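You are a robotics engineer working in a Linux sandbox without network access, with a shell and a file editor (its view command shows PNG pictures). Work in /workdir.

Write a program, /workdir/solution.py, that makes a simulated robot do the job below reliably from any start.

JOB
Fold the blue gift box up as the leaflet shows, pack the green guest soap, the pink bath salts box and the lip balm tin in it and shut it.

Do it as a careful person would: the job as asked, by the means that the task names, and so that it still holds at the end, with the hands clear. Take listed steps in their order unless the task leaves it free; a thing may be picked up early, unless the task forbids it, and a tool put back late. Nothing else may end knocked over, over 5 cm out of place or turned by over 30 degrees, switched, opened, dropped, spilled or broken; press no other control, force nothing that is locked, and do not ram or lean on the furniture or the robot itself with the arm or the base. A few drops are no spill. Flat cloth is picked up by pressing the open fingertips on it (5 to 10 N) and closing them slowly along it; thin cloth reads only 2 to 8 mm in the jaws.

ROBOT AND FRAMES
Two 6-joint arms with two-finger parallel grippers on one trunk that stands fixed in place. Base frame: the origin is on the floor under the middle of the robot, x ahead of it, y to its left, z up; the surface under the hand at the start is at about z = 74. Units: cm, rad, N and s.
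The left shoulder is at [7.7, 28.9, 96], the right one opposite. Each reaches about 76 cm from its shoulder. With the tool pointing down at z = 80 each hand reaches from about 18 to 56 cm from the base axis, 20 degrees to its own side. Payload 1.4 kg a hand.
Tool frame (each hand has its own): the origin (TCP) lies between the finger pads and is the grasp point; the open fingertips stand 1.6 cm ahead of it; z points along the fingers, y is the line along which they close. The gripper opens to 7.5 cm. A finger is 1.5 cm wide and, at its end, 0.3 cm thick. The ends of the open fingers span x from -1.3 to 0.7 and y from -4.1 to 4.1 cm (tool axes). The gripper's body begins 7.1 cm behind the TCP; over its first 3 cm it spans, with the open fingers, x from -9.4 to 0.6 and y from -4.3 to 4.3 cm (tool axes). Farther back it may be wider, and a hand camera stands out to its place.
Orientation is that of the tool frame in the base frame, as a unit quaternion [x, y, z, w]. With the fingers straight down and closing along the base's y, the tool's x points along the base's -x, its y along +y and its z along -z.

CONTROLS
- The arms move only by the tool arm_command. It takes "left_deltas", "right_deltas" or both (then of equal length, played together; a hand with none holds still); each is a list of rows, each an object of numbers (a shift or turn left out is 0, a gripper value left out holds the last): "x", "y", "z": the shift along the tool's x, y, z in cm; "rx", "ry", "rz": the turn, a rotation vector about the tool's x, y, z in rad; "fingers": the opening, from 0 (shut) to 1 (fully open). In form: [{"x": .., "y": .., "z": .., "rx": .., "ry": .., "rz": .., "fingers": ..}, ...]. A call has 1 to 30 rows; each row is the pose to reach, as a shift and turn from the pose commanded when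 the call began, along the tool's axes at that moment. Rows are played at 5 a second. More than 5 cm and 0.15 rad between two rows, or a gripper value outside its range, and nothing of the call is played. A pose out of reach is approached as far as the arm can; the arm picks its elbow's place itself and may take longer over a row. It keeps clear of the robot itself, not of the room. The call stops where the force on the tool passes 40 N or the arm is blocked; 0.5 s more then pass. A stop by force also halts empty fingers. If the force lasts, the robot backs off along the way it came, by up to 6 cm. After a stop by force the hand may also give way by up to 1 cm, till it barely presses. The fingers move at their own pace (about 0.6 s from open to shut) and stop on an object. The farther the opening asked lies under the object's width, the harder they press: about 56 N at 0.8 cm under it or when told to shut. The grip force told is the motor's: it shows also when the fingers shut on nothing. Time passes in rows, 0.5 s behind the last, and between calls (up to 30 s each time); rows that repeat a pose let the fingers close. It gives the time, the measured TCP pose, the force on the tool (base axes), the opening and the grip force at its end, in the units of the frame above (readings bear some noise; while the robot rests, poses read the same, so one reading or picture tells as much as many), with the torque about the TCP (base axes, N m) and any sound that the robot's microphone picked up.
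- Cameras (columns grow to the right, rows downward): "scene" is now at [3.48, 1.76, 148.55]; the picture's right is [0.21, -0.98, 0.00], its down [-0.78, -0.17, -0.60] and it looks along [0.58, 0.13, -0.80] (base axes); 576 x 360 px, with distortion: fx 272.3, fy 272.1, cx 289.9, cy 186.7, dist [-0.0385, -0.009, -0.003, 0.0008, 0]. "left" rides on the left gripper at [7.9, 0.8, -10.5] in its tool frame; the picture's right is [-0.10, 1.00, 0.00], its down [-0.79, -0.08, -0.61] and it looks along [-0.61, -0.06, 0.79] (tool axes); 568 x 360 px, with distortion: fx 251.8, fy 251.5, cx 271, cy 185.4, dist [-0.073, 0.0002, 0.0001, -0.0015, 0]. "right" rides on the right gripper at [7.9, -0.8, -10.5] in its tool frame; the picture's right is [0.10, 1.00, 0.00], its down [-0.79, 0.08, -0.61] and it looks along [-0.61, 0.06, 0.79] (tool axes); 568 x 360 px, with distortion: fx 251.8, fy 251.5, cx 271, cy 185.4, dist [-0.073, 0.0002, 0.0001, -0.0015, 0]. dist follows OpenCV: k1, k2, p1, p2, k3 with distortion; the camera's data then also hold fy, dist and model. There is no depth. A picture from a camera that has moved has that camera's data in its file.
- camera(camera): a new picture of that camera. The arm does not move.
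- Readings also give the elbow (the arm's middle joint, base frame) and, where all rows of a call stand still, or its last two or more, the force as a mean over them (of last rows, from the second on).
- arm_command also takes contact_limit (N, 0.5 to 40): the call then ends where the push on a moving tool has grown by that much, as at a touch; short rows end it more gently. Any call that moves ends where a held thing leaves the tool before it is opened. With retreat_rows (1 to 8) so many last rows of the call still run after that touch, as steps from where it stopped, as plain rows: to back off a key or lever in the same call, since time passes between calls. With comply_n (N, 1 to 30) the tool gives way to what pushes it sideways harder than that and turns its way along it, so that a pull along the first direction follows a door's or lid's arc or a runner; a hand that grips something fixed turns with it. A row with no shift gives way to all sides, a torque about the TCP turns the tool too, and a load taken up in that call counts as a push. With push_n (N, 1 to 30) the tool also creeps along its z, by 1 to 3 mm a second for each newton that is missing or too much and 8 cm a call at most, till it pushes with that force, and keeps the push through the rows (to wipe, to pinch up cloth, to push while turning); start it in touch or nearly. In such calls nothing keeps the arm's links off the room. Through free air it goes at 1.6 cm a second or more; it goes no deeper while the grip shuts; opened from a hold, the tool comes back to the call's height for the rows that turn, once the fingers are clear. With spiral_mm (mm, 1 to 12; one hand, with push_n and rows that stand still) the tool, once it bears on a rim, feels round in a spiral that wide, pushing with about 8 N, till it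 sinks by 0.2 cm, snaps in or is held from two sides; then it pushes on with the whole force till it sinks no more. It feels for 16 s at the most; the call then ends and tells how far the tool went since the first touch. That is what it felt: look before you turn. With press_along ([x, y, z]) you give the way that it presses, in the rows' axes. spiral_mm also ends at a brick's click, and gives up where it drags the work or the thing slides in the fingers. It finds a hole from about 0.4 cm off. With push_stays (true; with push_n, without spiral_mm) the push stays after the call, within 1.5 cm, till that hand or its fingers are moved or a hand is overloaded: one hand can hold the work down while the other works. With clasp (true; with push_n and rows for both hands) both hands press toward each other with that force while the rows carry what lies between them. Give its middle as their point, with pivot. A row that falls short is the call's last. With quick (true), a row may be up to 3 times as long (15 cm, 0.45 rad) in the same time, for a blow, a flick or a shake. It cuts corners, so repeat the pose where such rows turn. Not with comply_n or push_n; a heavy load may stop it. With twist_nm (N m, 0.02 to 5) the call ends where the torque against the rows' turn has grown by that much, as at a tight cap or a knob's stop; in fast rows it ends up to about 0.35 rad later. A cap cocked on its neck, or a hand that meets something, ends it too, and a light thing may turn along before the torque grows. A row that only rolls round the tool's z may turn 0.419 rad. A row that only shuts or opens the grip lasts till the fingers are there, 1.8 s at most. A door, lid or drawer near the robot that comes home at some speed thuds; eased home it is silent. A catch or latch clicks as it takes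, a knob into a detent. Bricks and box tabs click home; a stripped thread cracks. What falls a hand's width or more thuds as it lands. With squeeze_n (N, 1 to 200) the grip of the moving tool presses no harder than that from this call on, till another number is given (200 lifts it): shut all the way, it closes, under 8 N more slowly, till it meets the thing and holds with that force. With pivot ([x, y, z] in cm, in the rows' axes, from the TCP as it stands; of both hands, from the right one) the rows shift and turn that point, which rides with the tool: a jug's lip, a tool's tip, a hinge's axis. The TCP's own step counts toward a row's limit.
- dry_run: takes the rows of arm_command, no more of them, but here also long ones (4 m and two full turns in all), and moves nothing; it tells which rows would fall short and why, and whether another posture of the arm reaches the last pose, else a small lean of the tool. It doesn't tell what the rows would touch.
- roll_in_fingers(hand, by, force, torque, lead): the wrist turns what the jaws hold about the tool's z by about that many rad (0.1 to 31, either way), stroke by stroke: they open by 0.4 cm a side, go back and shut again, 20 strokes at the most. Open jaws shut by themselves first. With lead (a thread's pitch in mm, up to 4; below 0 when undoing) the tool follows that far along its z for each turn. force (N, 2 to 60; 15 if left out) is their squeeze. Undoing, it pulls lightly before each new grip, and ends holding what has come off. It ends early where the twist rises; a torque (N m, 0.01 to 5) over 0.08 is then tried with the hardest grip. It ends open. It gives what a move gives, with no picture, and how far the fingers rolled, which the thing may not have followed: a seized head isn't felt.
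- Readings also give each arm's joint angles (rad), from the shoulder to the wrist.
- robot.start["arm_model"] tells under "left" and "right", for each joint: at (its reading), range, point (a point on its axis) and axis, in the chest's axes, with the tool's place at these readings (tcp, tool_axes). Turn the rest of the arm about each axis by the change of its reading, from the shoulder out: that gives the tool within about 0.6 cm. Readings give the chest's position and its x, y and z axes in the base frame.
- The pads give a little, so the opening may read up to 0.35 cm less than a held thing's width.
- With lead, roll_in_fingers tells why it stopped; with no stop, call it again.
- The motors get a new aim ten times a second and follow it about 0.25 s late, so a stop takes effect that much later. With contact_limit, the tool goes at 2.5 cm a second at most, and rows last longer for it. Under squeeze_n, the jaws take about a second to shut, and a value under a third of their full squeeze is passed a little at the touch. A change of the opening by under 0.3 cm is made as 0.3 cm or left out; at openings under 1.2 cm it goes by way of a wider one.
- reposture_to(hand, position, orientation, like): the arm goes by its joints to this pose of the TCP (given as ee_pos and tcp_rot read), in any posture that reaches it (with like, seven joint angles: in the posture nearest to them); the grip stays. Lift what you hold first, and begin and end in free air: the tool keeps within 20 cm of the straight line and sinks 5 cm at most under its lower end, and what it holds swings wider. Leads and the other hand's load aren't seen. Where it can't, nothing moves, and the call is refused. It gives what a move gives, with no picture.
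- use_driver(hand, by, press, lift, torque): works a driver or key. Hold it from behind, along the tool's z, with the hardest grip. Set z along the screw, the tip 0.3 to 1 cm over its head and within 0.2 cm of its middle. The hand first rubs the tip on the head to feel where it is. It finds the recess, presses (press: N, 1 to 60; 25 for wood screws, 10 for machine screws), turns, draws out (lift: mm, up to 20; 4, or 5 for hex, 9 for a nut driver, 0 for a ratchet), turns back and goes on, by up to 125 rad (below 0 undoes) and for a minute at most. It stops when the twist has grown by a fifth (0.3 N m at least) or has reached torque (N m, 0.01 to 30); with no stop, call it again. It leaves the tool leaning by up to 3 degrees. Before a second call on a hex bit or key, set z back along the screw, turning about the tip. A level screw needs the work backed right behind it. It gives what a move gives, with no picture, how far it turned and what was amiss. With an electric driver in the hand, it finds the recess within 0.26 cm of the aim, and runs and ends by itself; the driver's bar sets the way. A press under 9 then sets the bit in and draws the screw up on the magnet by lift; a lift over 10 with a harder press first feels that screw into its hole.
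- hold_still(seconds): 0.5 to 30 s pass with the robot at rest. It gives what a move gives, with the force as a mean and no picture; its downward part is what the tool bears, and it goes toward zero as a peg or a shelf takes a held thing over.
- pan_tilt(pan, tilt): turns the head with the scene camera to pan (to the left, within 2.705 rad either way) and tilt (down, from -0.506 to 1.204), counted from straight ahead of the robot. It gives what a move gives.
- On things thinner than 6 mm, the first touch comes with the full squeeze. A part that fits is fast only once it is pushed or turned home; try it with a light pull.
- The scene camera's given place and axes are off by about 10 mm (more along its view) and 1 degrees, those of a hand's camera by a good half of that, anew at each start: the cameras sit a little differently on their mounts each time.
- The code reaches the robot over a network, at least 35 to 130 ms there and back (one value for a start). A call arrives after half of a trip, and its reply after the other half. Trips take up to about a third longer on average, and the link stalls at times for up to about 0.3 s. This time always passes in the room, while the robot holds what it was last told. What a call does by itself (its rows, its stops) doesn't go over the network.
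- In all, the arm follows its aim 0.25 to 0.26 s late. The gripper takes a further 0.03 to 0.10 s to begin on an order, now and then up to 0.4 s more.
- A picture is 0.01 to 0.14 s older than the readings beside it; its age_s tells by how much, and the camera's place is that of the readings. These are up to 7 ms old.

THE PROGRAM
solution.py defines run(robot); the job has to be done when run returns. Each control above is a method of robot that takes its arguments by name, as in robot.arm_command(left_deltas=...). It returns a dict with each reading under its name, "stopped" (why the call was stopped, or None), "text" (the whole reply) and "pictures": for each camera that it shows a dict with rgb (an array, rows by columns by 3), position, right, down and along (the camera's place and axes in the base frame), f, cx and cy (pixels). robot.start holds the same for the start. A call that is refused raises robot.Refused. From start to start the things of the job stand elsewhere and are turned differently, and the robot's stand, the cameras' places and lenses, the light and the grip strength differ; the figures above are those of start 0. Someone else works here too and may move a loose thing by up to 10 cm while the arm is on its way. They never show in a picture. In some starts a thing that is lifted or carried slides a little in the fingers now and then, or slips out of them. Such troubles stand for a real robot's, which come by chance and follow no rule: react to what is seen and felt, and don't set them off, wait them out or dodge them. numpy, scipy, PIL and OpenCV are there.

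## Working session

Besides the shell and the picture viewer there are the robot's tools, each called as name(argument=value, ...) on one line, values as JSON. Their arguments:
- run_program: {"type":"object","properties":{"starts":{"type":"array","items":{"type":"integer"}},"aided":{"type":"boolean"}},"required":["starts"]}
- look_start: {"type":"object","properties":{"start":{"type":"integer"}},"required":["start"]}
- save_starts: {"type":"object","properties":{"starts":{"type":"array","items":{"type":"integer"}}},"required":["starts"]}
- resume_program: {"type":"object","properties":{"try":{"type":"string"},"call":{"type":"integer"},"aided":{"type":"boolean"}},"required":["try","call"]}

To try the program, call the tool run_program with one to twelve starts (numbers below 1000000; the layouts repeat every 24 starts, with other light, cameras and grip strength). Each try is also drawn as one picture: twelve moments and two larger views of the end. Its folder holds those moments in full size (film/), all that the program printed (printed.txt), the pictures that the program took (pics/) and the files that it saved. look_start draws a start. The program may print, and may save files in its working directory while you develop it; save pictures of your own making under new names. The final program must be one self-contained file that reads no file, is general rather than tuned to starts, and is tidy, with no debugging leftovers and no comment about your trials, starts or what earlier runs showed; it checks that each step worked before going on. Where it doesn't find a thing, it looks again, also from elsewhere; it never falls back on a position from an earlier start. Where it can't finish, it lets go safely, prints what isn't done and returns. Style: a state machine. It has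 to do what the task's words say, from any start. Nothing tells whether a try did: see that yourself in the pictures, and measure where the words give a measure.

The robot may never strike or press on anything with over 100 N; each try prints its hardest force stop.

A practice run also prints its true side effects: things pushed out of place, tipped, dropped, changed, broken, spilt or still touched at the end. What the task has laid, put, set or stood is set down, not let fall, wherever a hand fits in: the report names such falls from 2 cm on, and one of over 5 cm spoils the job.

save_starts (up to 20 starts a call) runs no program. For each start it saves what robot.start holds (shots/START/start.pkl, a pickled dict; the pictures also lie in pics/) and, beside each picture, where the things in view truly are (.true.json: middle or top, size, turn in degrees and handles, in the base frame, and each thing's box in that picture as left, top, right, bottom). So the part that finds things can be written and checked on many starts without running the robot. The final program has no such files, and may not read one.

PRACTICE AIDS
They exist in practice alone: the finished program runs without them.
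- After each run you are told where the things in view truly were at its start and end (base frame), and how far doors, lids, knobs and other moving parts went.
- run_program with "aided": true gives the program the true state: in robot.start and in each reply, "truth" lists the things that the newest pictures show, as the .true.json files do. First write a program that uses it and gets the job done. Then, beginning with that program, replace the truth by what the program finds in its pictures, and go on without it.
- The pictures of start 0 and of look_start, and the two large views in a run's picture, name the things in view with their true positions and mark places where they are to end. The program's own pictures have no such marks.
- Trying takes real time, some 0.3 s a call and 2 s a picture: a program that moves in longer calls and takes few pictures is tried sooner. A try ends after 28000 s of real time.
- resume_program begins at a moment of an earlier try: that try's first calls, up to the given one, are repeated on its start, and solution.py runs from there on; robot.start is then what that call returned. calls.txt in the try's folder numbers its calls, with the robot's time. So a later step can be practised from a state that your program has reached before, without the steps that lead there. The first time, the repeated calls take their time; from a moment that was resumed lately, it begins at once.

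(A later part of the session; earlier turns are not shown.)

```bash
cd /workdir && cat src/f_fold.py src/h_states.py
```

```text
# ---------------------------------------------------------------- a hand at work


def fingertip(axes, gap, finger):
    """Tool coordinates of the end of a finger's pad; of a nodding hand, its lower corner."""
    return vec(np.clip(-4 * axes[2, 0], -.5, .5), finger * gap / 2, 1.6)


class Worker:
    """One hand at work in the box's frame, mirrored for the left side."""

    def __init__(self, arms, box, hand, side):
        self.arms, self.box, self.hand = arms, box, hand
        self.mirror = np.diag([side, 1.0, 1.0])
        self.flip = np.diag([1.0, side, 1.0])

    @property
    def gap(self):
        return self.arms.gap(self.hand)

    def aim(self, point, axes, gap=0.0, finger=0, force=(0, 0, 0), tip=None, at=None):
        """The aim that puts a fingertip (finger -1, 1, or 0 for the middle) or the tool's point `tip` on the point,
        pushing with the force there or at `at`."""
        frame, origin = self.box.axes @ self.mirror, self.box.origin
        place = origin + frame @ (vec(*point) - axes @ (fingertip(axes, gap, finger) if tip is None else tip))
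        loaded = origin + frame @ vec(*(point if at is None else at))
        return Aim(*under_load(self.hand, place, frame @ axes @ self.flip, frame @ vec(*force), loaded), gap)

    def reaching(self, axes, *points, tip=None, most=22):
        """These axes, nodded so much more that the arm gets to all the points."""
        for extra in range(most + 1):
            nodded = axes @ turn(EY, -extra)
            if all(within_reach(self.hand, *self.aim(point, nodded, tip=tip)[:2]) for point in points):
                break
        return nodded

    def go(self, *aims, step=4.0, **options):
        self.arms.move({self.hand: list(aims)}, step, **options)

    def press(self, aim):
        self.arms.press(self.hand, aim)

    def where(self, gap=0.0, finger=0, tip=None):
        """Where that fingertip or point of the tool is now."""
        frame = self.box.axes @ self.mirror
        place, tool = self.arms.pose(self.hand)
        axes = frame.T @ tool @ self.flip
        return frame.T @ (place - self.box.origin) + axes @ (fingertip(axes, gap, finger) if tip is None else tip)

    def rise(self, height):
        """Straight up till the TCP is that far over the table."""
        gap = self.arms.aim[self.hand].gap
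        place, axes = self.arms.pose(self.hand)
        self.go(Aim(place + .5 * EZ, axes, gap), Aim(vec(*place[:2], max(place[2] + .5, TABLE + height)), axes, gap))
        self.arms.anchor(self.hand)

    def let_go(self, height):
        """Eases off, opens the fingers and rises."""
        place, axes = self.arms.pose(self.hand)
        self.go(Aim(place, axes, self.arms.aim[self.hand].gap))
        self.go(Aim(place, axes, min(FULL_GAP, self.gap + 3)))
        self.rise(height)

    def back_out(self):
        """Gets clear of whatever the fingers are at: eases off, opens them if they pinch, and draws back along them."""
        place, axes = self.arms.pose(self.hand)
        gap = min(FULL_GAP, self.gap + 2) if self.gap > .1 else 0
        self.go(Aim(place, axes, self.arms.aim[self.hand].gap))
        self.go(Aim(place, axes, gap), squeeze_n=200)
        self.go(Aim(place - 5 * axes[:, 2], axes, gap), step=2)
        self.rise(20)

    def is_at(self, point, within, tip=None):
        return np.linalg.norm(self.where(tip=tip) - point) < within

    def stand_by(self):
        """Up and out to the worker's side, where the hand hides nothing of the box."""
        self.rise(12)
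        self.go(self.aim((22, 1, 13), attitude(-90, 15, -15)))

    def check_pinch(self, what):
        check(.1 < self.gap < .55, f'the fingers do not hold the {what}')

    def hold_down(self, point, axes, force):
        x, y = point
        axes = self.reaching(axes, (x, y, .3), (x, y, 8))
        self.go(self.aim((x, y, 11), axes))
        self.arms.anchor(self.hand)
        self.go(self.aim((x, y, 1.5), axes), step=2.5)
        self.go(self.aim((x, y, .3), axes), step=1.2)
        self.press(self.aim((x, y, .3), axes, force=-force * EZ))
        note('holding', self.hand, self.where())

    def lift_edge(self, hinge, length, axes, top, push=5.0):
        """Presses a finger pad against the outer edge of a flat side panel and carries the edge up on its arc.
        The finger comes in across its arm's reach: pushed along that, it would dig in or ride up."""
        axes = self.reaching(axes, (hinge[0] + length - 5, hinge[1], 4))
        finger = 1 if axes[0, 1] > 0 else -1
        reach = (self.box.origin - SHOULDER[self.hand]) @ self.box.axes @ self.mirror + (hinge[0] + length, hinge[1], 0)
        slant = max(0, -reach[0] / reach[1])
        y = hinge[1] + .9 * slant

        def aim(place, force=(0, 0)):
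            point = hinge[0] + place[0], y + slant * (place[0] - length), place[1]
            return self.aim(point, axes, FULL_GAP, finger, (force[0], slant * force[0], force[1]))

        def place():
            return self.where(FULL_GAP, finger)[::2] - (hinge[0], 0)

        start = length + 1.3
        self.go(aim((start, 10)))
        self.go(aim((start, 1.4)), step=3)
        self.go(aim((start, .1), (0, -4)), step=.6)
        floor = place()[1]
        self.go(aim((start, floor), (0, -2)), aim((length, floor), (-push, -2)), step=.6)
        for _ in range(4):
            edge = vec(place()[0], floor)
            check(edge[0] > length - 1.3, "the finger missed the card's edge")
            self.go(aim(edge, (-2, -4)), aim(edge, (-push, -3)), aim(edge, (-push, -1.5)), step=.6)
            if abs(place()[0] - edge[0]) < .15:
                break
        pivot = place() - (length, 0)
        note('edge', _, floor, pivot, self.where(FULL_GAP, finger)[1] - hinge[1])
        check(abs(pivot[0]) < 1.3, "the finger missed the card's edge")
        y, slant, angle, led = self.where(FULL_GAP, finger)[1], 0, 0, 0
        for _ in range(3):
            arc = np.arange(led, led + top - angle + 8, 3)
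            self.go(*(aim(pivot + length * unit(a), -push * unit(.8 * a) + unit(a + 90)) for a in arc), step=.7)
            angle, led = bearing(place() - pivot), arc[-1]
            note('carried', np.linalg.norm(place() - pivot) - length, angle, self.where(FULL_GAP, finger)[1] - hinge[1])
            if angle > top - 4:
                break
        away = (length, angle), (length + 1.5, angle), (length + 1.5, 30)
        self.go(*(aim(pivot + far * unit(a)) for far, a in away), step=1.5)

    def fold_over(self, hinge, outward, length, axes, top, push, radius, back, dwell, last=None):
        """Slides the shut fingers under a raised edge, pushes the panel round its hinge to `top` and holds it there.
        The fingers have to rise with the edge: made to slide on them, it jams."""
        centre, drift = vec(*hinge, CARD / 2), np.zeros(3)

        def way(angle):
            return vec(*unit(angle)[0] * vec(*outward), unit(angle)[1])

        def wanted(angle):
            return np.interp(angle, (30, 100), (length - 1, radius))

        def aim(angle, loaded):
            force = np.interp(angle, (0, 30, 125, 160), (0, .7 * push, push, last or push)) * loaded
            point = centre + wanted(angle) * way(angle) - .3 * way(angle + 90)
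            return self.aim(point - drift, axes, force=force * way(angle + 90))

        axes = self.reaching(axes, centre + radius * way(top))
        self.go(self.aim(centre + (length + 1.5) * way(0) + max(4, self.where()[2]) * EZ, axes))
        self.go(self.aim(centre + (length + 1.5) * way(0) + 3 * EZ, axes))
        self.go(*(self.aim(centre + far * way(0) + .3 * EZ, axes) for far in (length + 1.5, length - .8)), step=.8)
        for stroke in np.array_split(np.linspace(8, top, (top - 8) // 8 + 1), top // 22):
            self.go(*(aim(a, True) for a in stroke), step=1)
            at = self.where() - centre
            angle, far = bearing((at @ way(0), at[2])), np.hypot(at @ way(0), at[2])
            note('swept', stroke[-1], angle % 360, far - wanted(angle), self.box.axes.T @ self.arms.last[self.hand + '_wrist_force'])
            check(far < length, 'the fingers slid off the panel')
            check(wrap(stroke[-1] - angle) < 28, 'the panel does not give way')
            drift += .3 * (far - wanted(angle)) * way(angle) * (stroke[-1] < top)
        self.arms.wait(dwell)
        self.go(*(aim(a, False) for a in np.linspace(top, back, 7)), step=1.5)


# ---------------------------------------------------------------- the state machine

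State = namedtuple('State', 'step arguments again creases', defaults=((), None, ()))
# A state that works leads to the next one, unless its step names another. One that fails leads, after a look at
# its creases, to `again`, or else to itself.
STATES = {
    'survey': State(Job.survey),
    'fetch the blank': State(Job.place_blank),
    'calibrate': State(Job.calibrate_arms, again='fetch the blank'),
    'square the blank': State(Job.place_blank),
    'left back ear': State(Job.back_ear, [LEFT], creases=['left back ear']),
    'front crease': State(Job.tip_floor, creases=['left back ear']),
    'front wall': State(Job.front_wall, again='front crease', creases=['front']),
    'draw in': State(Job.draw_in),
    'left front ear': State(Job.front_ear, [LEFT], creases=['front', 'left front ear']),
    'left inner wall': State(Job.inner_wall, [LEFT], creases=['left inner wall']),
    'right back ear': State(Job.back_ear, [RIGHT], creases=['right back ear']),
    'right front ear': State(Job.front_ear, [RIGHT], creases=['front', 'right front ear']),
    'right inner wall': State(Job.inner_wall, [RIGHT], creases=['right inner wall']),
    'draw in further': State(Job.draw_in),
    'back wall': State(Job.back_wall, creases=['back']),
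    'right outer wall': State(Job.outer_wall, [RIGHT], 'back wall', ['back', 'right outer wall']),
    'lock the right side': State(Job.lock_side, [RIGHT], 'back wall', ['back', 'right outer wall']),
    'clamp the side': State(Job.clamp_side),
    'left outer wall': State(Job.outer_wall, [LEFT], 'clamp the side', ['left outer wall']),
    'lock the left side': State(Job.lock_side, [LEFT], 'clamp the side', ['left outer wall']),
    'place the box': State(Job.place_box),
    'pick a gift': State(Job.pick, again='place the box'),
    'put the gift in': State(Job.put, again='place the box'),
    'right wing': State(Job.wing, [RIGHT], 'place the box', ['right wing']),
    'left wing': State(Job.wing, [LEFT], 'place the box', ['left wing']),
    'tuck flap': State(Job.tuck, again='place the box', creases=['tuck']),
    'lower the lid': State(Job.lower_lid, creases=['lid']),
    'shut the lid': State(Job.shut, again='inspect'),
    'inspect': State(Job.inspect, again='shut the lid'),
}
NEXT = dict(zip(STATES, [*list(STATES)[1:], None]))
ATTEMPTS = 4


def work_through(job, name):
    """Runs the states from this one on; gives the one that could not be done, or None."""
    failures = Counter()
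    while name:
        state = STATES[name]
        try:
            name = state.step(job, *state.arguments) or NEXT[name]
        except Failed as trouble:
            print(f'{name}: {trouble}')
            failures[name, len(job.packed)] += 1
            if failures[name, len(job.packed)] == ATTEMPTS or not any(tried(job.recover, state.creases) for _ in range(ATTEMPTS)):
                return name
            name = state.again or name
    return None


def run(robot):
    job = Job(robot)
    stuck = work_through(job, 'survey')
    if stuck:
        any(tried(job.give_up) for _ in range(ATTEMPTS))
        names = list(STATES)
        print('Not done:', ', '.join(names[names.index(stuck):]))
    else:
        print('The box is folded, packed and shut.')
```

```bash
cd /workdir && ls runs/098_start172 runs/098_start172/pics | head -120; wc -l runs/098_start172/calls.txt; tail -130 runs/098_start172/calls.txt | cut -c1-150; cat b.py; cat dev/st.py
```

```text
runs/098_start172:
calls.txt
film
film.png
pics
printed.txt
solution.py

runs/098_start172/pics:
000_left.json
000_left.png
000_right.json
000_right.png
000_scene.json
000_scene.png
008_scene.json
008_scene.png
020_scene.json
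020_scene.png
032_scene.json
032_scene.png
044_scene.json
044_scene.png
046_right.json
046_right.png
049_right.json
049_right.png
051_right.json
051_right.png
053_right.json
053_right.png
056_right.json
056_right.png
058_right.json
058_right.png
060_right.json
060_right.png
067_left.json
067_left.png
069_left.json
069_left.png
072_left.json
072_left.png
074_left.json
074_left.png
077_left.json
077_left.png
079_left.json
079_left.png
081_left.json
081_left.png
086_scene.json
086_scene.png
089_scene.json
089_scene.png
100_scene.json
100_scene.png
108_scene.json
108_scene.png
135_scene.json
135_scene.png
145_scene.json
145_scene.png
166_scene.json
166_scene.png
167_scene.json
167_scene.png
184_scene.json
184_scene.png
197_scene.json
197_scene.png
222_scene.json
222_scene.png
232_scene.json
232_scene.png
257_scene.json
257_scene.png
270_scene.json
270_scene.png
295_scene.json
295_scene.png
311_scene.json
311_scene.png
312_scene.json
312_scene.png
319_scene.json
319_scene.png
336_scene.json
336_scene.png
352_scene.json
352_scene.png
353_scene.json
353_scene.png
360_scene.json
360_scene.png
377_scene.json
377_scene.png
393_scene.json
393_scene.png
394_scene.json
394_scene.png
401_scene.json
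401_scene.png
418_scene.json
418_scene.png
393 runs/098_start172/calls.txt
264 493.6 s arm_command
265 494.3 s arm_command
266 495.5 s arm_command
267 497.2 s arm_command
268 498.0 s reposture_to
269 499.0 s arm_command
270 499.7 s reposture_to
271 500.7 s arm_command
272 501.5 s reposture_to
273 504.1 s arm_command
274 504.1 s camera
275 504.2 s camera
276 506.5 s arm_command
277 507.3 s reposture_to
278 508.7 s arm_command
279 509.6 s arm_command
280 510.8 s arm_command
281 512.6 s arm_command
282 512.6 s camera
283 515.3 s arm_command
284 517.0 s arm_command
285 519.1 s arm_command
286 520.7 s arm_command
287 522.1 s arm_command
288 523.2 s arm_command
289 524.4 s arm_command
290 525.6 s arm_command
291 526.7 s arm_command
292 527.9 s arm_command
293 543.5 s hold_still
294 545.4 s arm_command
295 546.6 s arm_command
296 547.4 s reposture_to
297 548.4 s arm_command
298 548.4 s camera
299 549.3 s arm_command
300 550.1 s arm_command
301 551.2 s arm_command
302 552.2 s arm_command
303 553.0 s reposture_to
304 554.2 s arm_command
305 554.9 s arm_command
306 556.1 s arm_command
307 557.9 s arm_command
308 558.6 s reposture_to
309 559.6 s arm_command
310 560.4 s reposture_to
311 561.3 s arm_command
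312 562.1 s reposture_to
313 564.6 s arm_command
314 564.7 s camera
315 564.9 s camera
316 567.2 s arm_command
317 567.9 s reposture_to
318 569.3 s arm_command
319 570.3 s arm_command
320 571.5 s arm_command
321 573.2 s arm_command
322 573.3 s camera
323 575.9 s arm_command
324 577.7 s arm_command
325 579.7 s arm_command
326 581.3 s arm_command
327 582.6 s arm_command
328 583.8 s arm_command
329 585.0 s arm_command
330 586.2 s arm_command
331 587.3 s arm_command
332 588.5 s arm_command
333 604.1 s hold_still
334 606.0 s arm_command
335 607.2 s arm_command
336 608.0 s reposture_to
337 608.9 s arm_command
338 609.0 s camera
339 609.9 s arm_command
340 610.7 s arm_command
341 611.9 s arm_command
342 612.8 s arm_command
343 613.6 s reposture_to
344 614.6 s arm_command
345 615.3 s arm_command
346 616.5 s arm_command
347 618.3 s arm_command
348 619.0 s reposture_to
349 620.0 s arm_command
350 621.0 s reposture_to
351 621.9 s arm_command
352 622.7 s reposture_to
353 625.3 s arm_command
354 625.3 s camera
355 625.5 s camera
356 627.8 s arm_command
357 628.5 s reposture_to
358 629.9 s arm_command
359 630.9 s arm_command
360 632.0 s arm_command
361 633.8 s arm_command
362 633.9 s camera
363 636.5 s arm_command
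364 638.3 s arm_command
365 640.3 s arm_command
366 641.8 s arm_command
367 643.2 s arm_command
368 644.5 s arm_command
369 645.6 s arm_command
370 646.8 s arm_command
371 648.0 s arm_command
372 649.1 s arm_command
373 664.7 s hold_still
374 666.7 s arm_command
375 667.9 s arm_command
376 668.6 s reposture_to
377 669.6 s arm_command
378 669.6 s camera
379 670.6 s arm_command
380 671.3 s arm_command
381 672.5 s arm_command
382 673.5 s arm_command
383 674.2 s reposture_to
384 675.2 s arm_command
385 676.0 s arm_command
386 677.1 s arm_command
387 678.9 s arm_command
388 679.7 s reposture_to
389 680.6 s arm_command
390 681.4 s reposture_to
391 682.4 s arm_command
392 683.1 s reposture_to
393 685.7 s arm_command
#!/usr/bin/env python3
# build: b.py [run[:start] mark] [first=state] [last=state] [q=1] [f=max failures]
import sys,glob,pickle,zlib
a=[x for x in sys.argv[1:] if '=' not in x]; kw=dict(x.split('=') for x in sys.argv[1:] if '=' in x)
res=None
if a:
    n,_,st=a[0].partition(':')
    run=sorted(glob.glob(f'/workdir/runs/{int(n):03d}_start{st or "*"}'))[0]; res=pickle.load(open(run+'/log.pkl','rb'))[1][int(a[1]) if a[1].isdigit() else a[1]]
    print('resume',run.split('/')[-1],'call',pickle.loads(zlib.decompress(res))[1])
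fs=sorted(glob.glob('/workdir/src/*.py'))
s=''.join(open(f).read() for f in fs)+open('/workdir/dev/shim.py').read()+f"import zlib as _zl\nRESUME={res!r}\nFIRST={kw.get('first')!r}\nLAST={kw.get('last')!r}\nQUIET={kw.get('q',0)}\nMAXFAIL={kw.get('f',99)}\n"+open('/workdir/dev/runner.py').read()
open('/workdir/solution.py','w').write(s)
"""st.py RUN:S a b : hand poses in the true box frame per call"""
exec(open('/workdir/dev/L.py').read())
n,_,s=sys.argv[1].partition(':'); L=runlog(rundir(n,s or None)); b=None
def att(R):
    z=R[:,2]; return 'z(%.2f %.2f %.2f) cam%.0f'%(*z,bearing(R[:,0]))
for c,e in L.items():
    r=e[3]
    if any(t['name']=='blue gift box' for t in r.get('truth',[])) and (b is None or c<=int(sys.argv[2])): b=tbox(r)
    if int(sys.argv[2])<=c<=int(sys.argv[3]) and 'left_ee_pos' in r:
        out=[]
        for h in sys.argv[4:] or ('left','right'):
            a=e[2][h]; out+=[h[0],b.axes.T@(r[h+'_ee_pos']-b.origin),'aim',b.axes.T@(a[0]-b.origin),att(b.axes.T@a[1]),'F',(b.axes.T@r[h+'_wrist_force']).round(0),r[h+'_finger_gap'],'q',np.delete(r[h+'_joint angles'],2)]
        t=[t for t in r['truth'] if t['name']=='blue gift box']
        print(c,*out,(t[0]['centre'],t[0]['yaw']) if t else '')
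```

```bash
cd /workdir && python3 - <<'E'
from PIL import Image
ims=[]
for r,ns in (('172',['295','311','312','336','352','353']),):
    for n in ns:
        im=Image.open(f'runs/098_start{r}/pics/{n}_scene.png').convert('RGB'); ims.append(im.crop((110,40,460,300)).resize((700,520),Image.LANCZOS))
W=Image.new('RGB',(2100,1040))
for i,im in enumerate(ims): W.paste(im,((i%3)*700,(i//3)*520))
W.save('/tmp/a.png')
E
ls runs/098_start180/pics | grep png | tail -14; cat src/d_sight.py
```

```text
230_scene.png
255_scene.png
271_scene.png
299_scene.png
315_scene.png
316_scene.png
323_scene.png
340_scene.png
356_scene.png
357_scene.png
364_scene.png
384_scene.png
385_scene.png
392_scene.png
# ---------------------------------------------------------------- sight

# Colours as log(green / red) and log(blue / green), less those of the lit table.
TONES = {'wood': (0, 0), 'shade': (-.11, -.08), 'grey': (.12, .2), 'card': (.35, .47),
         'soap': (.25, -.1), 'salts': (-.2, .25), 'tin': (.03, -.45)}
GIFT_SIZE = {'tin': (3.4, 3.4), 'soap': (7.2, 5.0), 'salts': (8.2, 5.0)}  # of the coloured patch seen from above
GRID_STEP, GRID_CORNER = .2, vec(14, -54)
GRID = np.stack(np.meshgrid(np.arange(GRID_CORNER[0], 80, GRID_STEP), np.arange(GRID_CORNER[1], 48, GRID_STEP)), -1)
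Gift = namedtuple('Gift', 'place heading')


class View:
    """A picture, its camera and its colours."""

    def __init__(self, picture, correction=np.zeros(6)):
        self.given = np.array(picture['position'], float), np.array([picture[k] for k in ('right', 'down', 'along')], float).T
        self.pose = nudged(*self.given, correction)
        self.focal, self.centre = vec(picture['f'], picture['fy']), vec(picture['cx'], picture['cy'])
        self.dist = np.array(picture['dist'], float)
        rgb = cv2.GaussianBlur(np.asarray(picture['rgb'], np.float32), (0, 0), .6) + 5
        colour = np.dstack([np.diff(np.log(rgb)), rgb.sum(2)])
        table = self.from_above(colour, 0)[::5, 100::5].reshape(-1, 3)
        table = table[(table[:, 0] + table[:, 1] < -.22) & (table[:, 2] > 350)]
        wood = np.median(table, 0) if len(table) > 50 else np.float32([-.15, -.25, 480])
        self.tone, self.light = colour[..., :2] - wood[:2], colour[..., 2] / wood[2]
        self.blue = self.tone.sum(2) / sum(TONES['card'])  # 0 on lit wood, 1 on lit card
        self.bare = self.blue - .2 * self.light + .03  # below 0 on wood, lit or in shade
        _, patch, stats, _ = cv2.connectedComponentsWithStats((self.bare < 0).astype(np.uint8))
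        self.bare[(patch > 0) & (stats[patch, cv2.CC_STAT_AREA] < 900)] = 0  # gifts in the box are no wood

    def hide_fingers(self):
        """Leaves out the part of a hand camera's picture that its own shut fingers fill."""
        rows, columns = np.indices(self.blue.shape)
        fingers = np.abs(columns - self.centre[0]) < .85 * (rows - self.centre[1] + 50)
        self.blue[fingers] = self.bare[fingers] = np.nan

    def pixels(self, points, pose=None):
        place, axes = pose or self.pose
        local = (points - place) @ axes
        x, y = np.moveaxis(local[..., :2] / np.maximum(local[..., 2:], 1), -1, 0)
        k1, k2, p1, p2, k3 = self.dist
        r = np.minimum(x * x + y * y, 2.5)
        gain = 1 + r * (k1 + r * (k2 + r * k3))
        bent = x * gain + 2 * p1 * x * y + p2 * (r + 2 * x * x), y * gain + 2 * p2 * x * y + p1 * (r + 2 * y * y)
        return np.stack(bent, -1) * self.focal + self.centre

    @staticmethod
    def at(image, pixels):
        """The image's values at these pixels (rows by columns by 2); NaN outside the picture."""
        return cv2.remap(image, pixels.astype(np.float32), None, cv2.INTER_LINEAR, borderValue=(np.nan,) * 3)

    def from_above(self, image, height):
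        """The image laid on GRID at this height over the table."""
        return self.at(image, self.pixels(np.dstack([GRID, np.full(GRID.shape[:2], TABLE + height)])))

    def coloured(self, name, height):
        """The cells of GRID that show this colour."""
        apart = np.linalg.norm(self.from_above(self.tone, height)[:, :, None] - np.float32(list(TONES.values())), axis=3)
        return (apart.argmin(2) == list(TONES).index(name)) & np.isfinite(apart[..., 0])

    def paint(self, box, zoom=1):
        """The mask of the pixels that the card would cover."""
        mask = np.zeros(np.multiply(self.blue.shape, zoom), np.uint8)
        for name, (spin, shift) in box.panels().items():
            corners = np.array([(*corner, z) for corner in PANELS[name].outline for z in (0, CARD)])
            points = self.pixels(np.vstack([corners, RIMS[name][0]]) @ spin.T + shift)
            hull = cv2.convexHull(np.round(16 * np.clip((points + .5) * zoom - .5, -2e4, 2e4)).astype(np.int32))
            cv2.fillConvexPoly(mask, hull, 1, shift=4)
        return mask

    def evidence(self):
        """1 where the picture shows card, -1 where it shows wood, else 0."""
        return (self.blue > .62).astype(np.float32) - (self.bare < 0)

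    def edges(self, box, reach):
        """For rim points on the card's outline: their index, the nearest pixel within reach where card meets bare
        wood, and the outline's outward normal there."""
        points = self.pixels(box.rim())
        along = self.pixels(box.rim(.05)) - points
        normals = along[:, ::-1] * (1, -1) / (np.linalg.norm(along, axis=1, keepdims=True) + 1e-9)
        probes = points[:, None] + vec(-2, -.4, .4, 2)[:, None] * normals[:, None]
        free = self.at(self.paint(box, 4).astype(np.float32), (probes + .5) * 4 - .5) < .5
        behind, before = free[:, :2].all(1), free[:, 2:].all(1)
        normals *= np.where(before, 1, -1)[:, None]
        steps = np.arange(-reach - 3, reach + 3.6, .5)
        line = points[:, None] + steps[:, None] * normals[:, None]
        profile = self.at(self.blue, line)
        inner, outer = profile[:, :-13], profile[:, 12:-1]
        here, beyond = profile[:, 6:-7] - (inner + outer) / 2, profile[:, 7:-6] - (inner + outer) / 2
        crossing = (here >= 0) & (beyond < 0) & (inner > .55) & (self.at(self.bare, line)[:, 12:-1] < 0)
        offset = np.where(crossing, steps[6:-7] + .5 * here / np.maximum(here - beyond, 1e-6), np.inf)
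        offset = offset[np.arange(len(points)), np.abs(offset).argmin(1)]
        index = np.flatnonzero((behind != before) & np.isfinite(offset))
        return index, points[index] + offset[index, None] * normals[index], normals[index]

    def fit(self, scene, spread, reaches):
        """Finds the change, of about this spread, for which scene(change) gives the box and the camera's pose that
        suit the picture's edges best. Gives it with the number of edge points that then lie on the outline."""
        change, hits = np.zeros(len(spread)), 0
        for reach in reaches:
            box, self.pose = scene(change)
            index, found, normals = self.edges(box, reach)

            def misses(trial):
                moved, pose = scene(trial)
                apart = ((self.pixels(moved.rim()[index], pose) - found) * normals).sum(1)
                return np.r_[apart / max(.5, reach / 5), np.repeat(trial / spread / 3, 20)]

            result = least_squares(misses, change, loss='cauchy', x_scale=spread, ftol=1e-3, max_nfev=12)
            change, hits = result.x, int((np.abs(result.fun[:len(index)]) < 2).sum())
        self.pose = scene(change)[1]
        return change, hits

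    def fit_camera(self, box, reaches):
        """Puts the camera where it must have been to see the box so."""
        start = self.pose
        return self.fit(lambda change: (box, nudged(*start, change)), np.full(6, 3.0), reaches)[1]

    def fit_box(self, box, reaches=(6, 3, 2)):
        """The box nearby, with its creases about as given, that suits the picture."""
        names, pose = list(box.folds), self.pose

        def scene(change):
            return Box(*vec(box.x, box.y, box.yaw) + change[:3], zip(names, list(box.folds.values()) + change[3:])), pose

        change, hits = self.fit(scene, vec(3, 3, 8, *[4] * len(names)), reaches)
        return scene(change)[0], hits

    def clash(self, box):
        """The share of the pixels under the box that show bare wood."""
        return float((self.bare[self.paint(box) > 0] < 0).mean())

    def find_camera(self, box):
        """Puts a hand's camera where it must have been to see the box so; tells whether that is sure."""
        (place, axes), evidence = self.pose, np.pad(self.evidence(), 60)
        for shift in product((0, 3, -3), (0, 3, -3), [0]):
            self.pose = place + shift, axes
            scores = cv2.matchTemplate(evidence, self.paint(box).astype(np.float32), cv2.TM_CCORR)
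            across, down = np.degrees((vec(*cv2.minMaxLoc(scores)[3]) - 60) / self.focal)
            self.pose = nudged(*self.pose, vec(0, 0, 0, down, -across, 0))
            if self.fit_camera(box, (20, 10, 5, 2)) > 120 and self.clash(box) < .015:
                return True
        return False

    def search_box(self, box, turns):
        """Tries the box all over the picture with these changes of its yaw and gives the best."""
        evidence, best = self.evidence(), (-np.inf, box)
        middle = self.pixels(box.origin)
        stretch = np.array([self.pixels(box.origin + way) - middle for way in (EX, EY)]).T
        for change in turns:
            mask = self.paint(Box(box.x, box.y, box.yaw + change, box.folds))
            left, top, width, height = cv2.boundingRect(mask)
            scores = cv2.matchTemplate(evidence, mask[top:top + height, left:left + width].astype(np.float32), cv2.TM_CCORR)
            _, score, _, corner = cv2.minMaxLoc(scores)
            if score > best[0]:
                shift = np.linalg.solve(stretch, vec(*corner) - (left, top))
                best = score, Box(box.x + shift[0], box.y + shift[1], wrap(box.yaw + change), box.folds)
        return best[1]

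    def find_box(self, guess, turns):
        """The box near the guess or else anywhere in the picture, or None."""
        box, hits = self.fit_box(guess)
        if hits < 70 or self.clash(box) > .04:
            found, count = self.fit_box(self.search_box(self.search_box(guess, turns), range(-4, 5, 2)))
            if count >= max(70, hits + 20) and self.clash(found) < .05:
                box, hits = found, count
            elif hits < 40:
                box = guess
        note('seen', hits, self.clash(box), box)
        return box if self.clash(box) < .12 and self.evidence()[self.paint(box) > 0].mean() > .05 else None

    def folds_of(self, box, choices):
        """Which of these angles, {crease: angles}, suit the picture best; in doubt, those nearest to the box's own."""
        evidence = self.evidence()

        def score(folds):
            doubt = sum(abs(angle - box.folds.get(name, 0)) for name, angle in folds.items())
            return evidence[self.paint(box.folded(folds)) > 0].sum() - .25 * doubt

        return max((dict(zip(choices, angles)) for angles in product(*choices.values())), key=score)

    def gift(self, name):
        """Where this gift lies and the heading of its length, or None."""
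        mask = self.coloured(name, 2.3 if name == 'tin' else 1.6).astype(np.uint8)
        mask = cv2.morphologyEx(cv2.morphologyEx(mask, cv2.MORPH_CLOSE, np.ones((5, 5))), cv2.MORPH_OPEN, np.ones((3, 3)))
        best = 3.0, None
        for contour in cv2.findContours(mask, cv2.RETR_EXTERNAL, cv2.CHAIN_APPROX_SIMPLE)[0]:
            middle, sides, heading = cv2.minAreaRect(contour)
            misfit = np.abs(GRID_STEP * np.sort(sides)[::-1] - GIFT_SIZE[name]).sum()
            if misfit < best[0]:
                best = misfit, Gift(GRID_CORNER + GRID_STEP * vec(*middle), heading + 90 * (sides[0] < sides[1]))
        return best[1]

    def table_edge(self):
        """The x of the table's front edge."""
        top = (np.abs(self.from_above(self.blue, 0)) < .16) & (self.from_above(self.light, 0) > .8)
        top |= self.from_above(self.blue, 0) > .62
        share = top[(GRID[:, 0, 1] > -22) & (GRID[:, 0, 1] < 26)].mean(0)
        return GRID[0, np.argmax(np.convolve(share, np.ones(15) / 15, 'same') > .5), 0]

    def room(self, edge):
        """For each cell of GRID, how far it is from the tray with the gifts and from the things at the back."""
        light, blue = self.from_above(self.light, .8), self.from_above(self.blue, .8)
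        gifts = np.any([self.coloured(name, .8) for name in GIFT_SIZE], axis=0)
        back = GRID[..., 0] > edge + 51
        mask = (((light < .8) & (blue < .15)) | gifts) & (GRID[..., 0] > edge + .5) & ~back
        mask = cv2.morphologyEx(mask.astype(np.uint8), cv2.MORPH_CLOSE, np.ones((5, 5)))
        taken = back.astype(np.uint8)
        for contour in cv2.findContours(cv2.morphologyEx(mask, cv2.MORPH_OPEN, np.ones((7, 7))), cv2.RETR_EXTERNAL,
                                        cv2.CHAIN_APPROX_SIMPLE)[0]:
            patch = cv2.drawContours(np.zeros_like(taken), [contour], 0, 1, cv2.FILLED)
            if gifts[patch > 0].sum() > 100:
                taken |= patch
        return GRID_STEP * (cv2.distanceTransform(1 - taken, cv2.DIST_L2, 5) - cv2.distanceTransform(taken, cv2.DIST_L2, 5))


def calibrate(sightings):
    """Finds the joints' zero errors from where the hands' cameras truly were, as told by the flat blank.

    A sighting is (hand, joint readings, the camera's given pose in the tool frame, its pose in the box's frame).
    Gives each hand's zero errors and camera correction, and where the blank lies."""
    usual = vec(.8, .6, 1.2, 2.5, 1.5, 1.8, .35, .35, 1, .45, .25, .2)

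    def unpack(values):
        return {'left': values[:12], 'right': values[12:24]}, Box(*values[24:])

    def misses(values):
        errors, box = unpack(values)
        rows = [own / usual for own in errors.values()]
        for hand, joints, mount, seen in sightings:
            place, axes = arm_shape(hand, joints + np.radians(errors[hand][:6]))[:2]
            place, axes = nudged(place + axes @ mount[0], axes @ mount[1], errors[hand][6:])
            rows += [(place - box.point(*seen[0])) / .12, np.degrees(spin_between(axes, box.axes @ seen[1])) / .24]
        return np.concatenate(rows)

    result = least_squares(misses, np.r_[np.zeros(24), 40, 12, -90], loss='soft_l1', f_scale=1.5, ftol=1e-5)
    note('calibration', np.abs(result.fun[24:]).reshape(-1, 6).max(1).round(1))
    errors, box = unpack(result.x)
    return {hand: np.radians(own[:6]) for hand, own in errors.items()}, {hand: own[6:] for hand, own in errors.items()}, box
```

View /tmp/a.png

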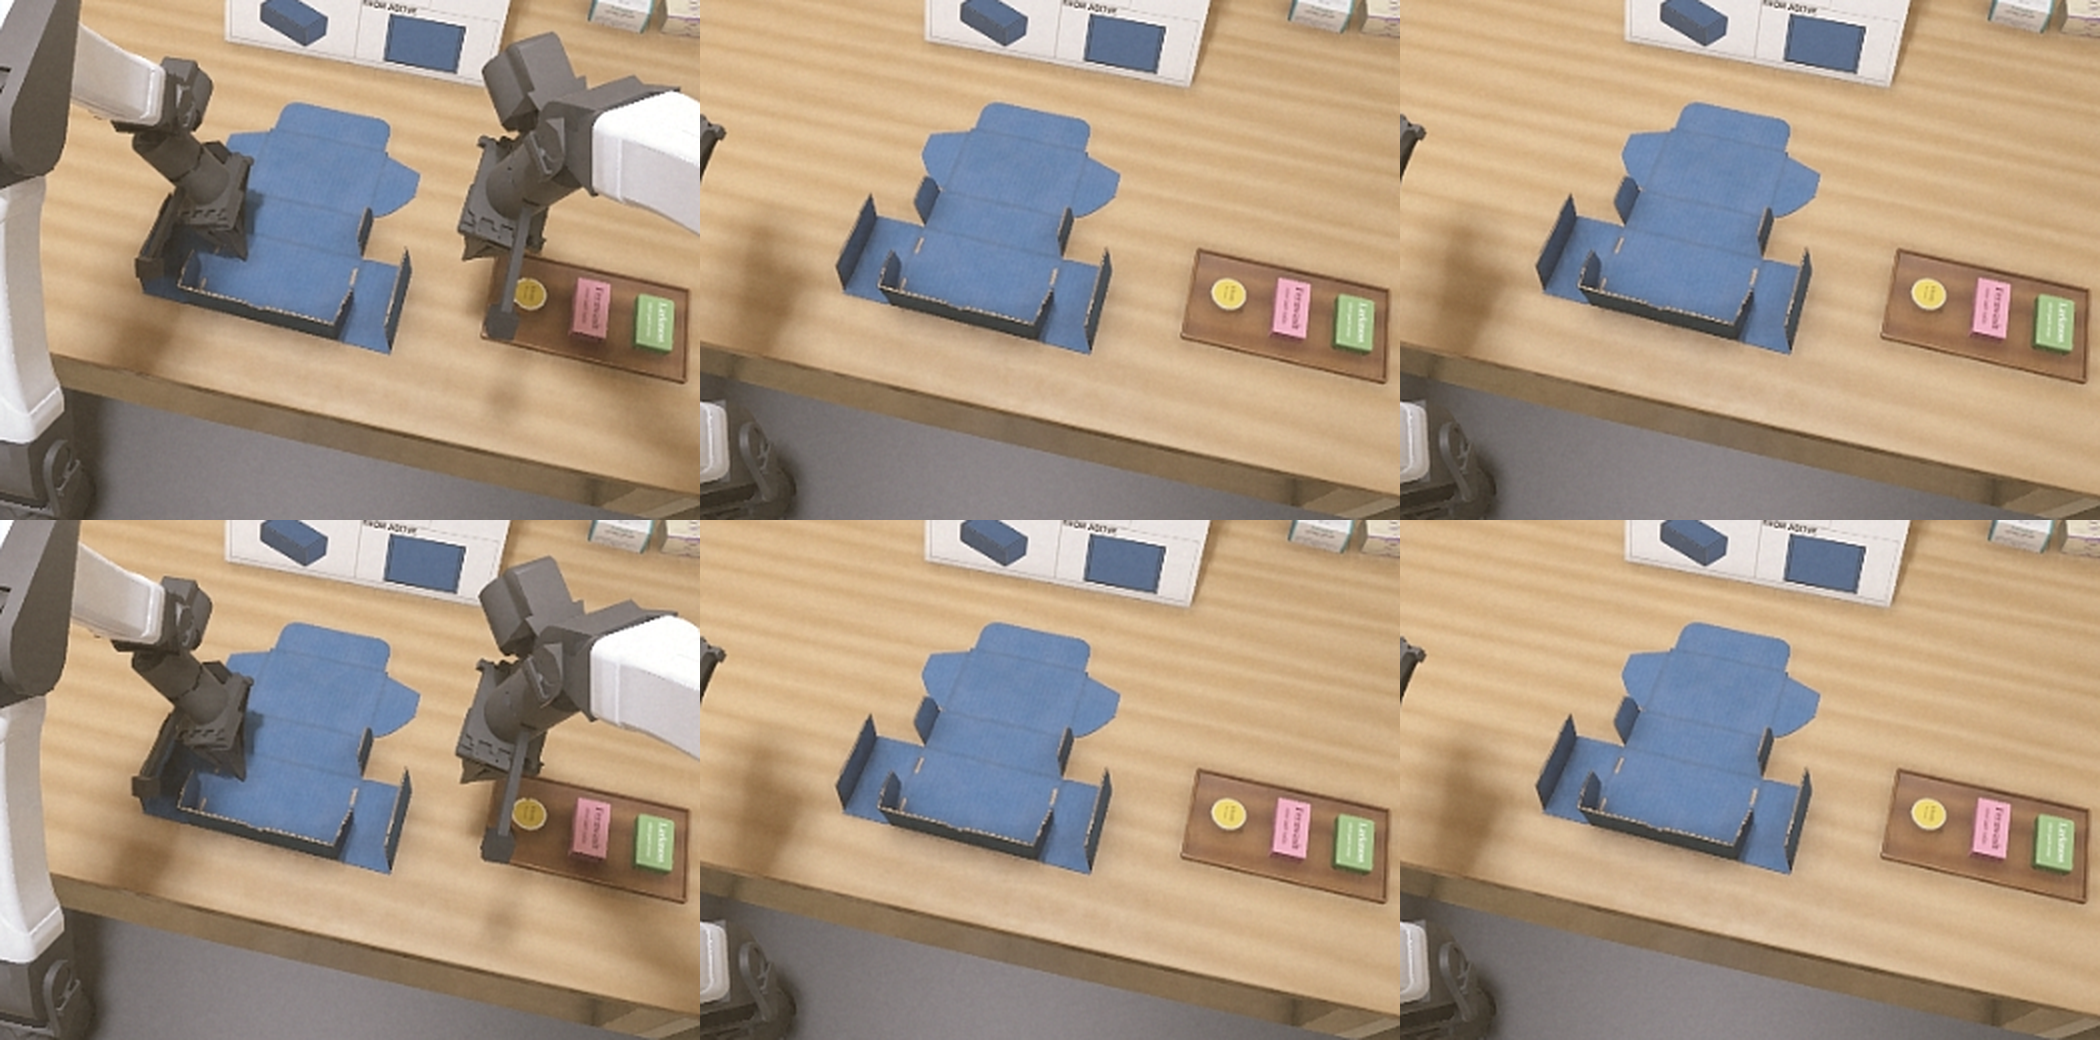

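```bash
cd /workdir && cat src/c_card.py; sed -n 300,406p src/g_job.py
```

```text
# ---------------------------------------------------------------- the card

CARD = 0.3
Panel = namedtuple('Panel', 'parent hinge axis outline')


def oblong(left, right, front, back):
    return [(left, front), (right, front), (right, back), (left, back)]


def whole(half):
    """The outline whose right half is given."""
    return half + [(-x, y) for x, y in half[::-1]]


def cut_blank():
    ear = [(9.5, 6.2), (14.6, 6.2), (15.0, 6.6), (15.0, 10.35), (12.6, 11.72), (9.5, 11.9)]
    wing = [(8.68, 12.45), (9.6, 12.6), (11.15, 13.5), (12.7, 15.2), (14.13, 17.3), (14.13, 21.1), (8.68, 23.0)]
    panels = {'floor': Panel(None, None, None, oblong(-9.83, 9.83, -5.9, 5.9)),
              'front': Panel('floor', (0, -5.9), -EX, oblong(-9.5, 9.5, -12.17, -5.9)),
              'back': Panel('floor', (0, 5.9), EX, oblong(-9.5, 9.5, 5.9, 12.19)),
              'lid': Panel('back', (0, 12.19), EX, oblong(-8.68, 8.68, 12.19, 23.68)),
              'tuck': Panel('lid', (0, 23.68), EX, whole([(8.3, 23.68), (8.25, 27.3), (7.9, 28.4), (7.1, 29.15), (6.1, 29.42)]))}
    for side, name in HAND.items():
        for part, parent, hinge, outline in (
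                ('front ear', 'front', 9.5, [(x, -y) for x, y in ear]),
                ('back ear', 'back', 9.5, ear),
                ('outer wall', 'floor', 9.83, oblong(9.83, 16.13, -6, 6)),
                ('wall top', name + ' outer wall', 16.13, oblong(16.13, 16.79, -5.6, 5.6)),
                ('inner wall', name + ' wall top', 16.79, [(16.79, -5.6), (22.9, -5.3), (22.9, 5.3), (16.79, 5.6)]),
                ('wing', 'lid', 8.68, wing)):
            panels[f'{name} {part}'] = Panel(parent, (side * hinge, 0), -side * EY, [(side * x, y) for x, y in outline])
    return panels


PANELS = cut_blank()


def rim(outline, spacing=.5):
    """Points round a panel's upper and lower edge, and the edge's direction at each."""
    points, ways = [], []
    for a, b in zip(np.array(outline), np.roll(outline, -1, 0)):
        count = int(np.linalg.norm(b - a) / spacing) + 1
        for part in (np.arange(count) + .5) / count:
            points += [(*(a + part * (b - a)), z) for z in (0, CARD)]
            ways += 2 * [(*(b - a) / np.linalg.norm(b - a), 0)]
    return np.array(points), np.array(ways)


RIMS = {name: rim(panel.outline) for name, panel in PANELS.items()}


class Box:
    """Where the card lies and how far (degrees) its creases are folded."""

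    def __init__(self, x, y, yaw, folds=()):
        self.x, self.y, self.yaw, self.folds = x, y, yaw, dict(folds)

    @property
    def origin(self):
        return vec(self.x, self.y, TABLE)

    @property
    def axes(self):
        return turn(EZ, self.yaw)

    def point(self, x, y, z=0.0):
        return self.origin + self.axes @ vec(x, y, z)

    def holds(self, place):
        """Whether this place on the table is within the floor."""
        return bool(np.all(np.abs((place - self.origin[:2]) @ self.axes[:2, :2]) < (9, 5.9)))

    def folded(self, folds):
        return Box(self.x, self.y, self.yaw, {**self.folds, **folds})

    def panels(self):
        """Each panel's rotation and shift from the flat blank's own frame into the base frame."""
        placed = {None: (self.axes, self.origin)}
        for name, panel in PANELS.items():
            spin, shift = placed[panel.parent]
            if self.folds.get(name):
                fold, hinge = turn(panel.axis, self.folds[name]), vec(*panel.hinge, CARD / 2)
                spin, shift = spin @ fold, shift + spin @ (hinge - fold @ hinge)
            placed[name] = spin, shift
        return {name: placed[name] for name in PANELS}

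    def rims(self, ahead=0.0):
        """Each panel's rim points in the base frame, moved along their edge by `ahead`."""
        return [(RIMS[name][0] + ahead * RIMS[name][1]) @ spin.T + shift for name, (spin, shift) in self.panels().items()]

    def rim(self, ahead=0.0):
        return np.concatenate(self.rims(ahead))


            note('raised')
            work.check_pinch('back ear')
            if top < 90:
                self.arms.wait(10)
                work.go(*(aim(a, lag) for a in np.linspace(top, .5 * top, 6)), step=1.5)
                work.go(aim(.5 * top, lag, 4))
                start = .55 * top - 6
        along = self.box.axes.T @ self.arms.pose('left')[1][:, 2]
        top = np.degrees(np.arctan2(along[1], -along[2])) + lag - 6
        work.go(aim(top, lag), step=1)
        work.press(aim(top, lag, down=18))
        self.worker(RIGHT).stand_by()
        self.box.folds.update(lid=0, tuck=0)
        self.see_fold('back', 90, 70)

    def outer_wall(self, side):
        """Lifts the outer wall by the raised inner one and creases it against the ears."""
        work, name = self.worker(side), HAND[side] + ' outer wall'
        if self.fold(name) > 36:
            return

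        def hook(angle, gap=0.0, up=0.0):
            tilt = 6 + .35 * angle
            x, z = 6.35 * unit(angle) + 4.6 * unit(90 + tilt)
            return work.aim((9.83 + x, -.7, .15 + z + up), attitude(-90, 22, tilt), gap, tip=TCP, force=min(angle / 5, 3) * EZ)

        if self.fold(name) < 10:
            work.go(hook(0, 5, 8))
            work.go(hook(0, 5), step=2)
            work.go(hook(0), hook(0))
            note('hook pinched', work.gap)
            work.check_pinch('inner wall')
            work.go(*map(hook, range(5, 46, 5)), step=1.2)
            note('outer up')
            work.go(*map(hook, range(40, 19, -5)), step=1.2)
            work.go(hook(20, 5), hook(20, 5, 6))
        work.fold_over((9.83, -.5), (1, 0), 6.5, attitude(-90, 22, -35), 95, 4, 4.8, back=40, dwell=5)
        self.box.folds[name] = 50
        note('creased')

    def lock_side(self, side):
        """Raises the outer wall round the ears and tucks the inner wall down till its tabs click into the floor."""
        work, clicks = self.worker(side), self.arms.clicks
        finger = 1 if attitude(-90)[0, 1] > 0 else -1

        def aim(x, z, tilt, gap, force=(0, 0)):
            return work.aim((9.83 + x, -.5, z), attitude(-90, 22, -tilt), gap, finger, (force[0], 0, force[1]))

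        def carry(angle, off=0.0, back=0.0, push=0.0, gap=5.5):
            tilt = np.interp(angle, (55, 90), (50, 38))
            tip = 4.4 * unit(angle) + (.15 + off) * unit(angle - 90) + (0, .15) + back * unit(90 - tilt)
            return aim(*tip, tilt, gap, push * unit(angle + 90))

        work.go(carry(42, 1.3, 5, gap=0), carry(42, 1.3, 5))
        work.go(carry(42, 1.3), step=1.2)
        work.go(*(carry(a, push=np.interp(a, (45, 90), (2, 5))) for a in range(50, 91, 5)), step=.7)
        note('wall', work.where(5.5, finger))
        for tilt, gap, z, down in ((23, 5.5, 4.3, 2), (12, 4.9, 3.7, 4), (0, 4, 2.8, 5), (0, 3, 1.1, 4)):
            work.go(aim(.15, z, tilt, gap, (-3, -down)), step=.7)
            note('press', tilt, work.where(gap, finger), work.gap)
        pinch = aim(.1, 1.1, 0, 0, (0, -2))
        for _ in range(4):
            work.go(pinch, pinch)
            note('pinch', work.gap, work.where(work.gap, finger), self.arms.clicks - clicks)
            check(work.gap > .6, 'the fingers do not hold both walls')
            work.go(pinch, squeeze_n=4)  # a hard pinch keeps the tabs from sinking into their slots
            self.arms.wait(2)
            note('light', work.gap, self.arms.clicks - clicks)
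            work.go(aim(1, 1.5, 0, 3), squeeze_n=200)
            if self.arms.clicks >= clicks + 2:
                break
        check(self.arms.clicks > clicks, f'the tabs of the {HAND[side]} inner wall did not click home')
        work.stand_by()
        parts = 'outer wall', 'wall top', 'inner wall', 'front ear', 'back ear'
        self.see({f'{HAND[side]} {part}': 90 for part in parts} | {'front': 90})

    def clamp_side(self):
        """Takes the box by its finished right wall, so that the left hand is free."""
        work = self.worker(RIGHT)
        if self.worker(LEFT).where()[2] < 8:
            self.worker(LEFT).let_go(15)
            self.worker(LEFT).stand_by()
        self.see()
        grip, axes = vec(9.5, 2, 4.4), attitude(-90, 40)
        work.go(work.aim(grip + 8 * EZ, axes, 5, tip=TCP))
        work.go(work.aim(grip, axes, 5, tip=TCP), step=2)
        work.go(work.aim(grip, axes, 0, tip=TCP))
        note('clamped', work.gap)
        check(.6 < work.gap < 1.2, 'the fingers do not hold the right wall')
        work.press(work.aim(grip, axes, 0, tip=TCP, force=-18 * EZ, at=(5, 1, 0)))
        self.see()

    def place_box(self):
        """Slides the formed box, held by a wall, to where it is packed and shut."""
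        work, footprint = self.worker(RIGHT), rim(oblong(-12, 13, -7, 11))[0][::2, :2]
        station = best_station(self.room, footprint, np.clip(self.edge + 7.5, 38, 41), (38, 10))
        if work.where()[2] > 8:
            if self.holds_gift() or np.linalg.norm(self.box.rim() - station.folded(self.box.folds).rim(), axis=1).max() < 4:
                return
            self.clamp_front(RIGHT)
        place, axes = self.arms.pose('right')
        spin = station.axes @ self.box.axes.T
        work.go(Aim(place, axes, 0))
        work.go(Aim(station.origin + spin @ (place - self.box.origin), spin @ axes, 0), step=1)
        work.let_go(15)
        self.box = station.folded(self.box.folds)
        self.park(LEFT, RIGHT)
```

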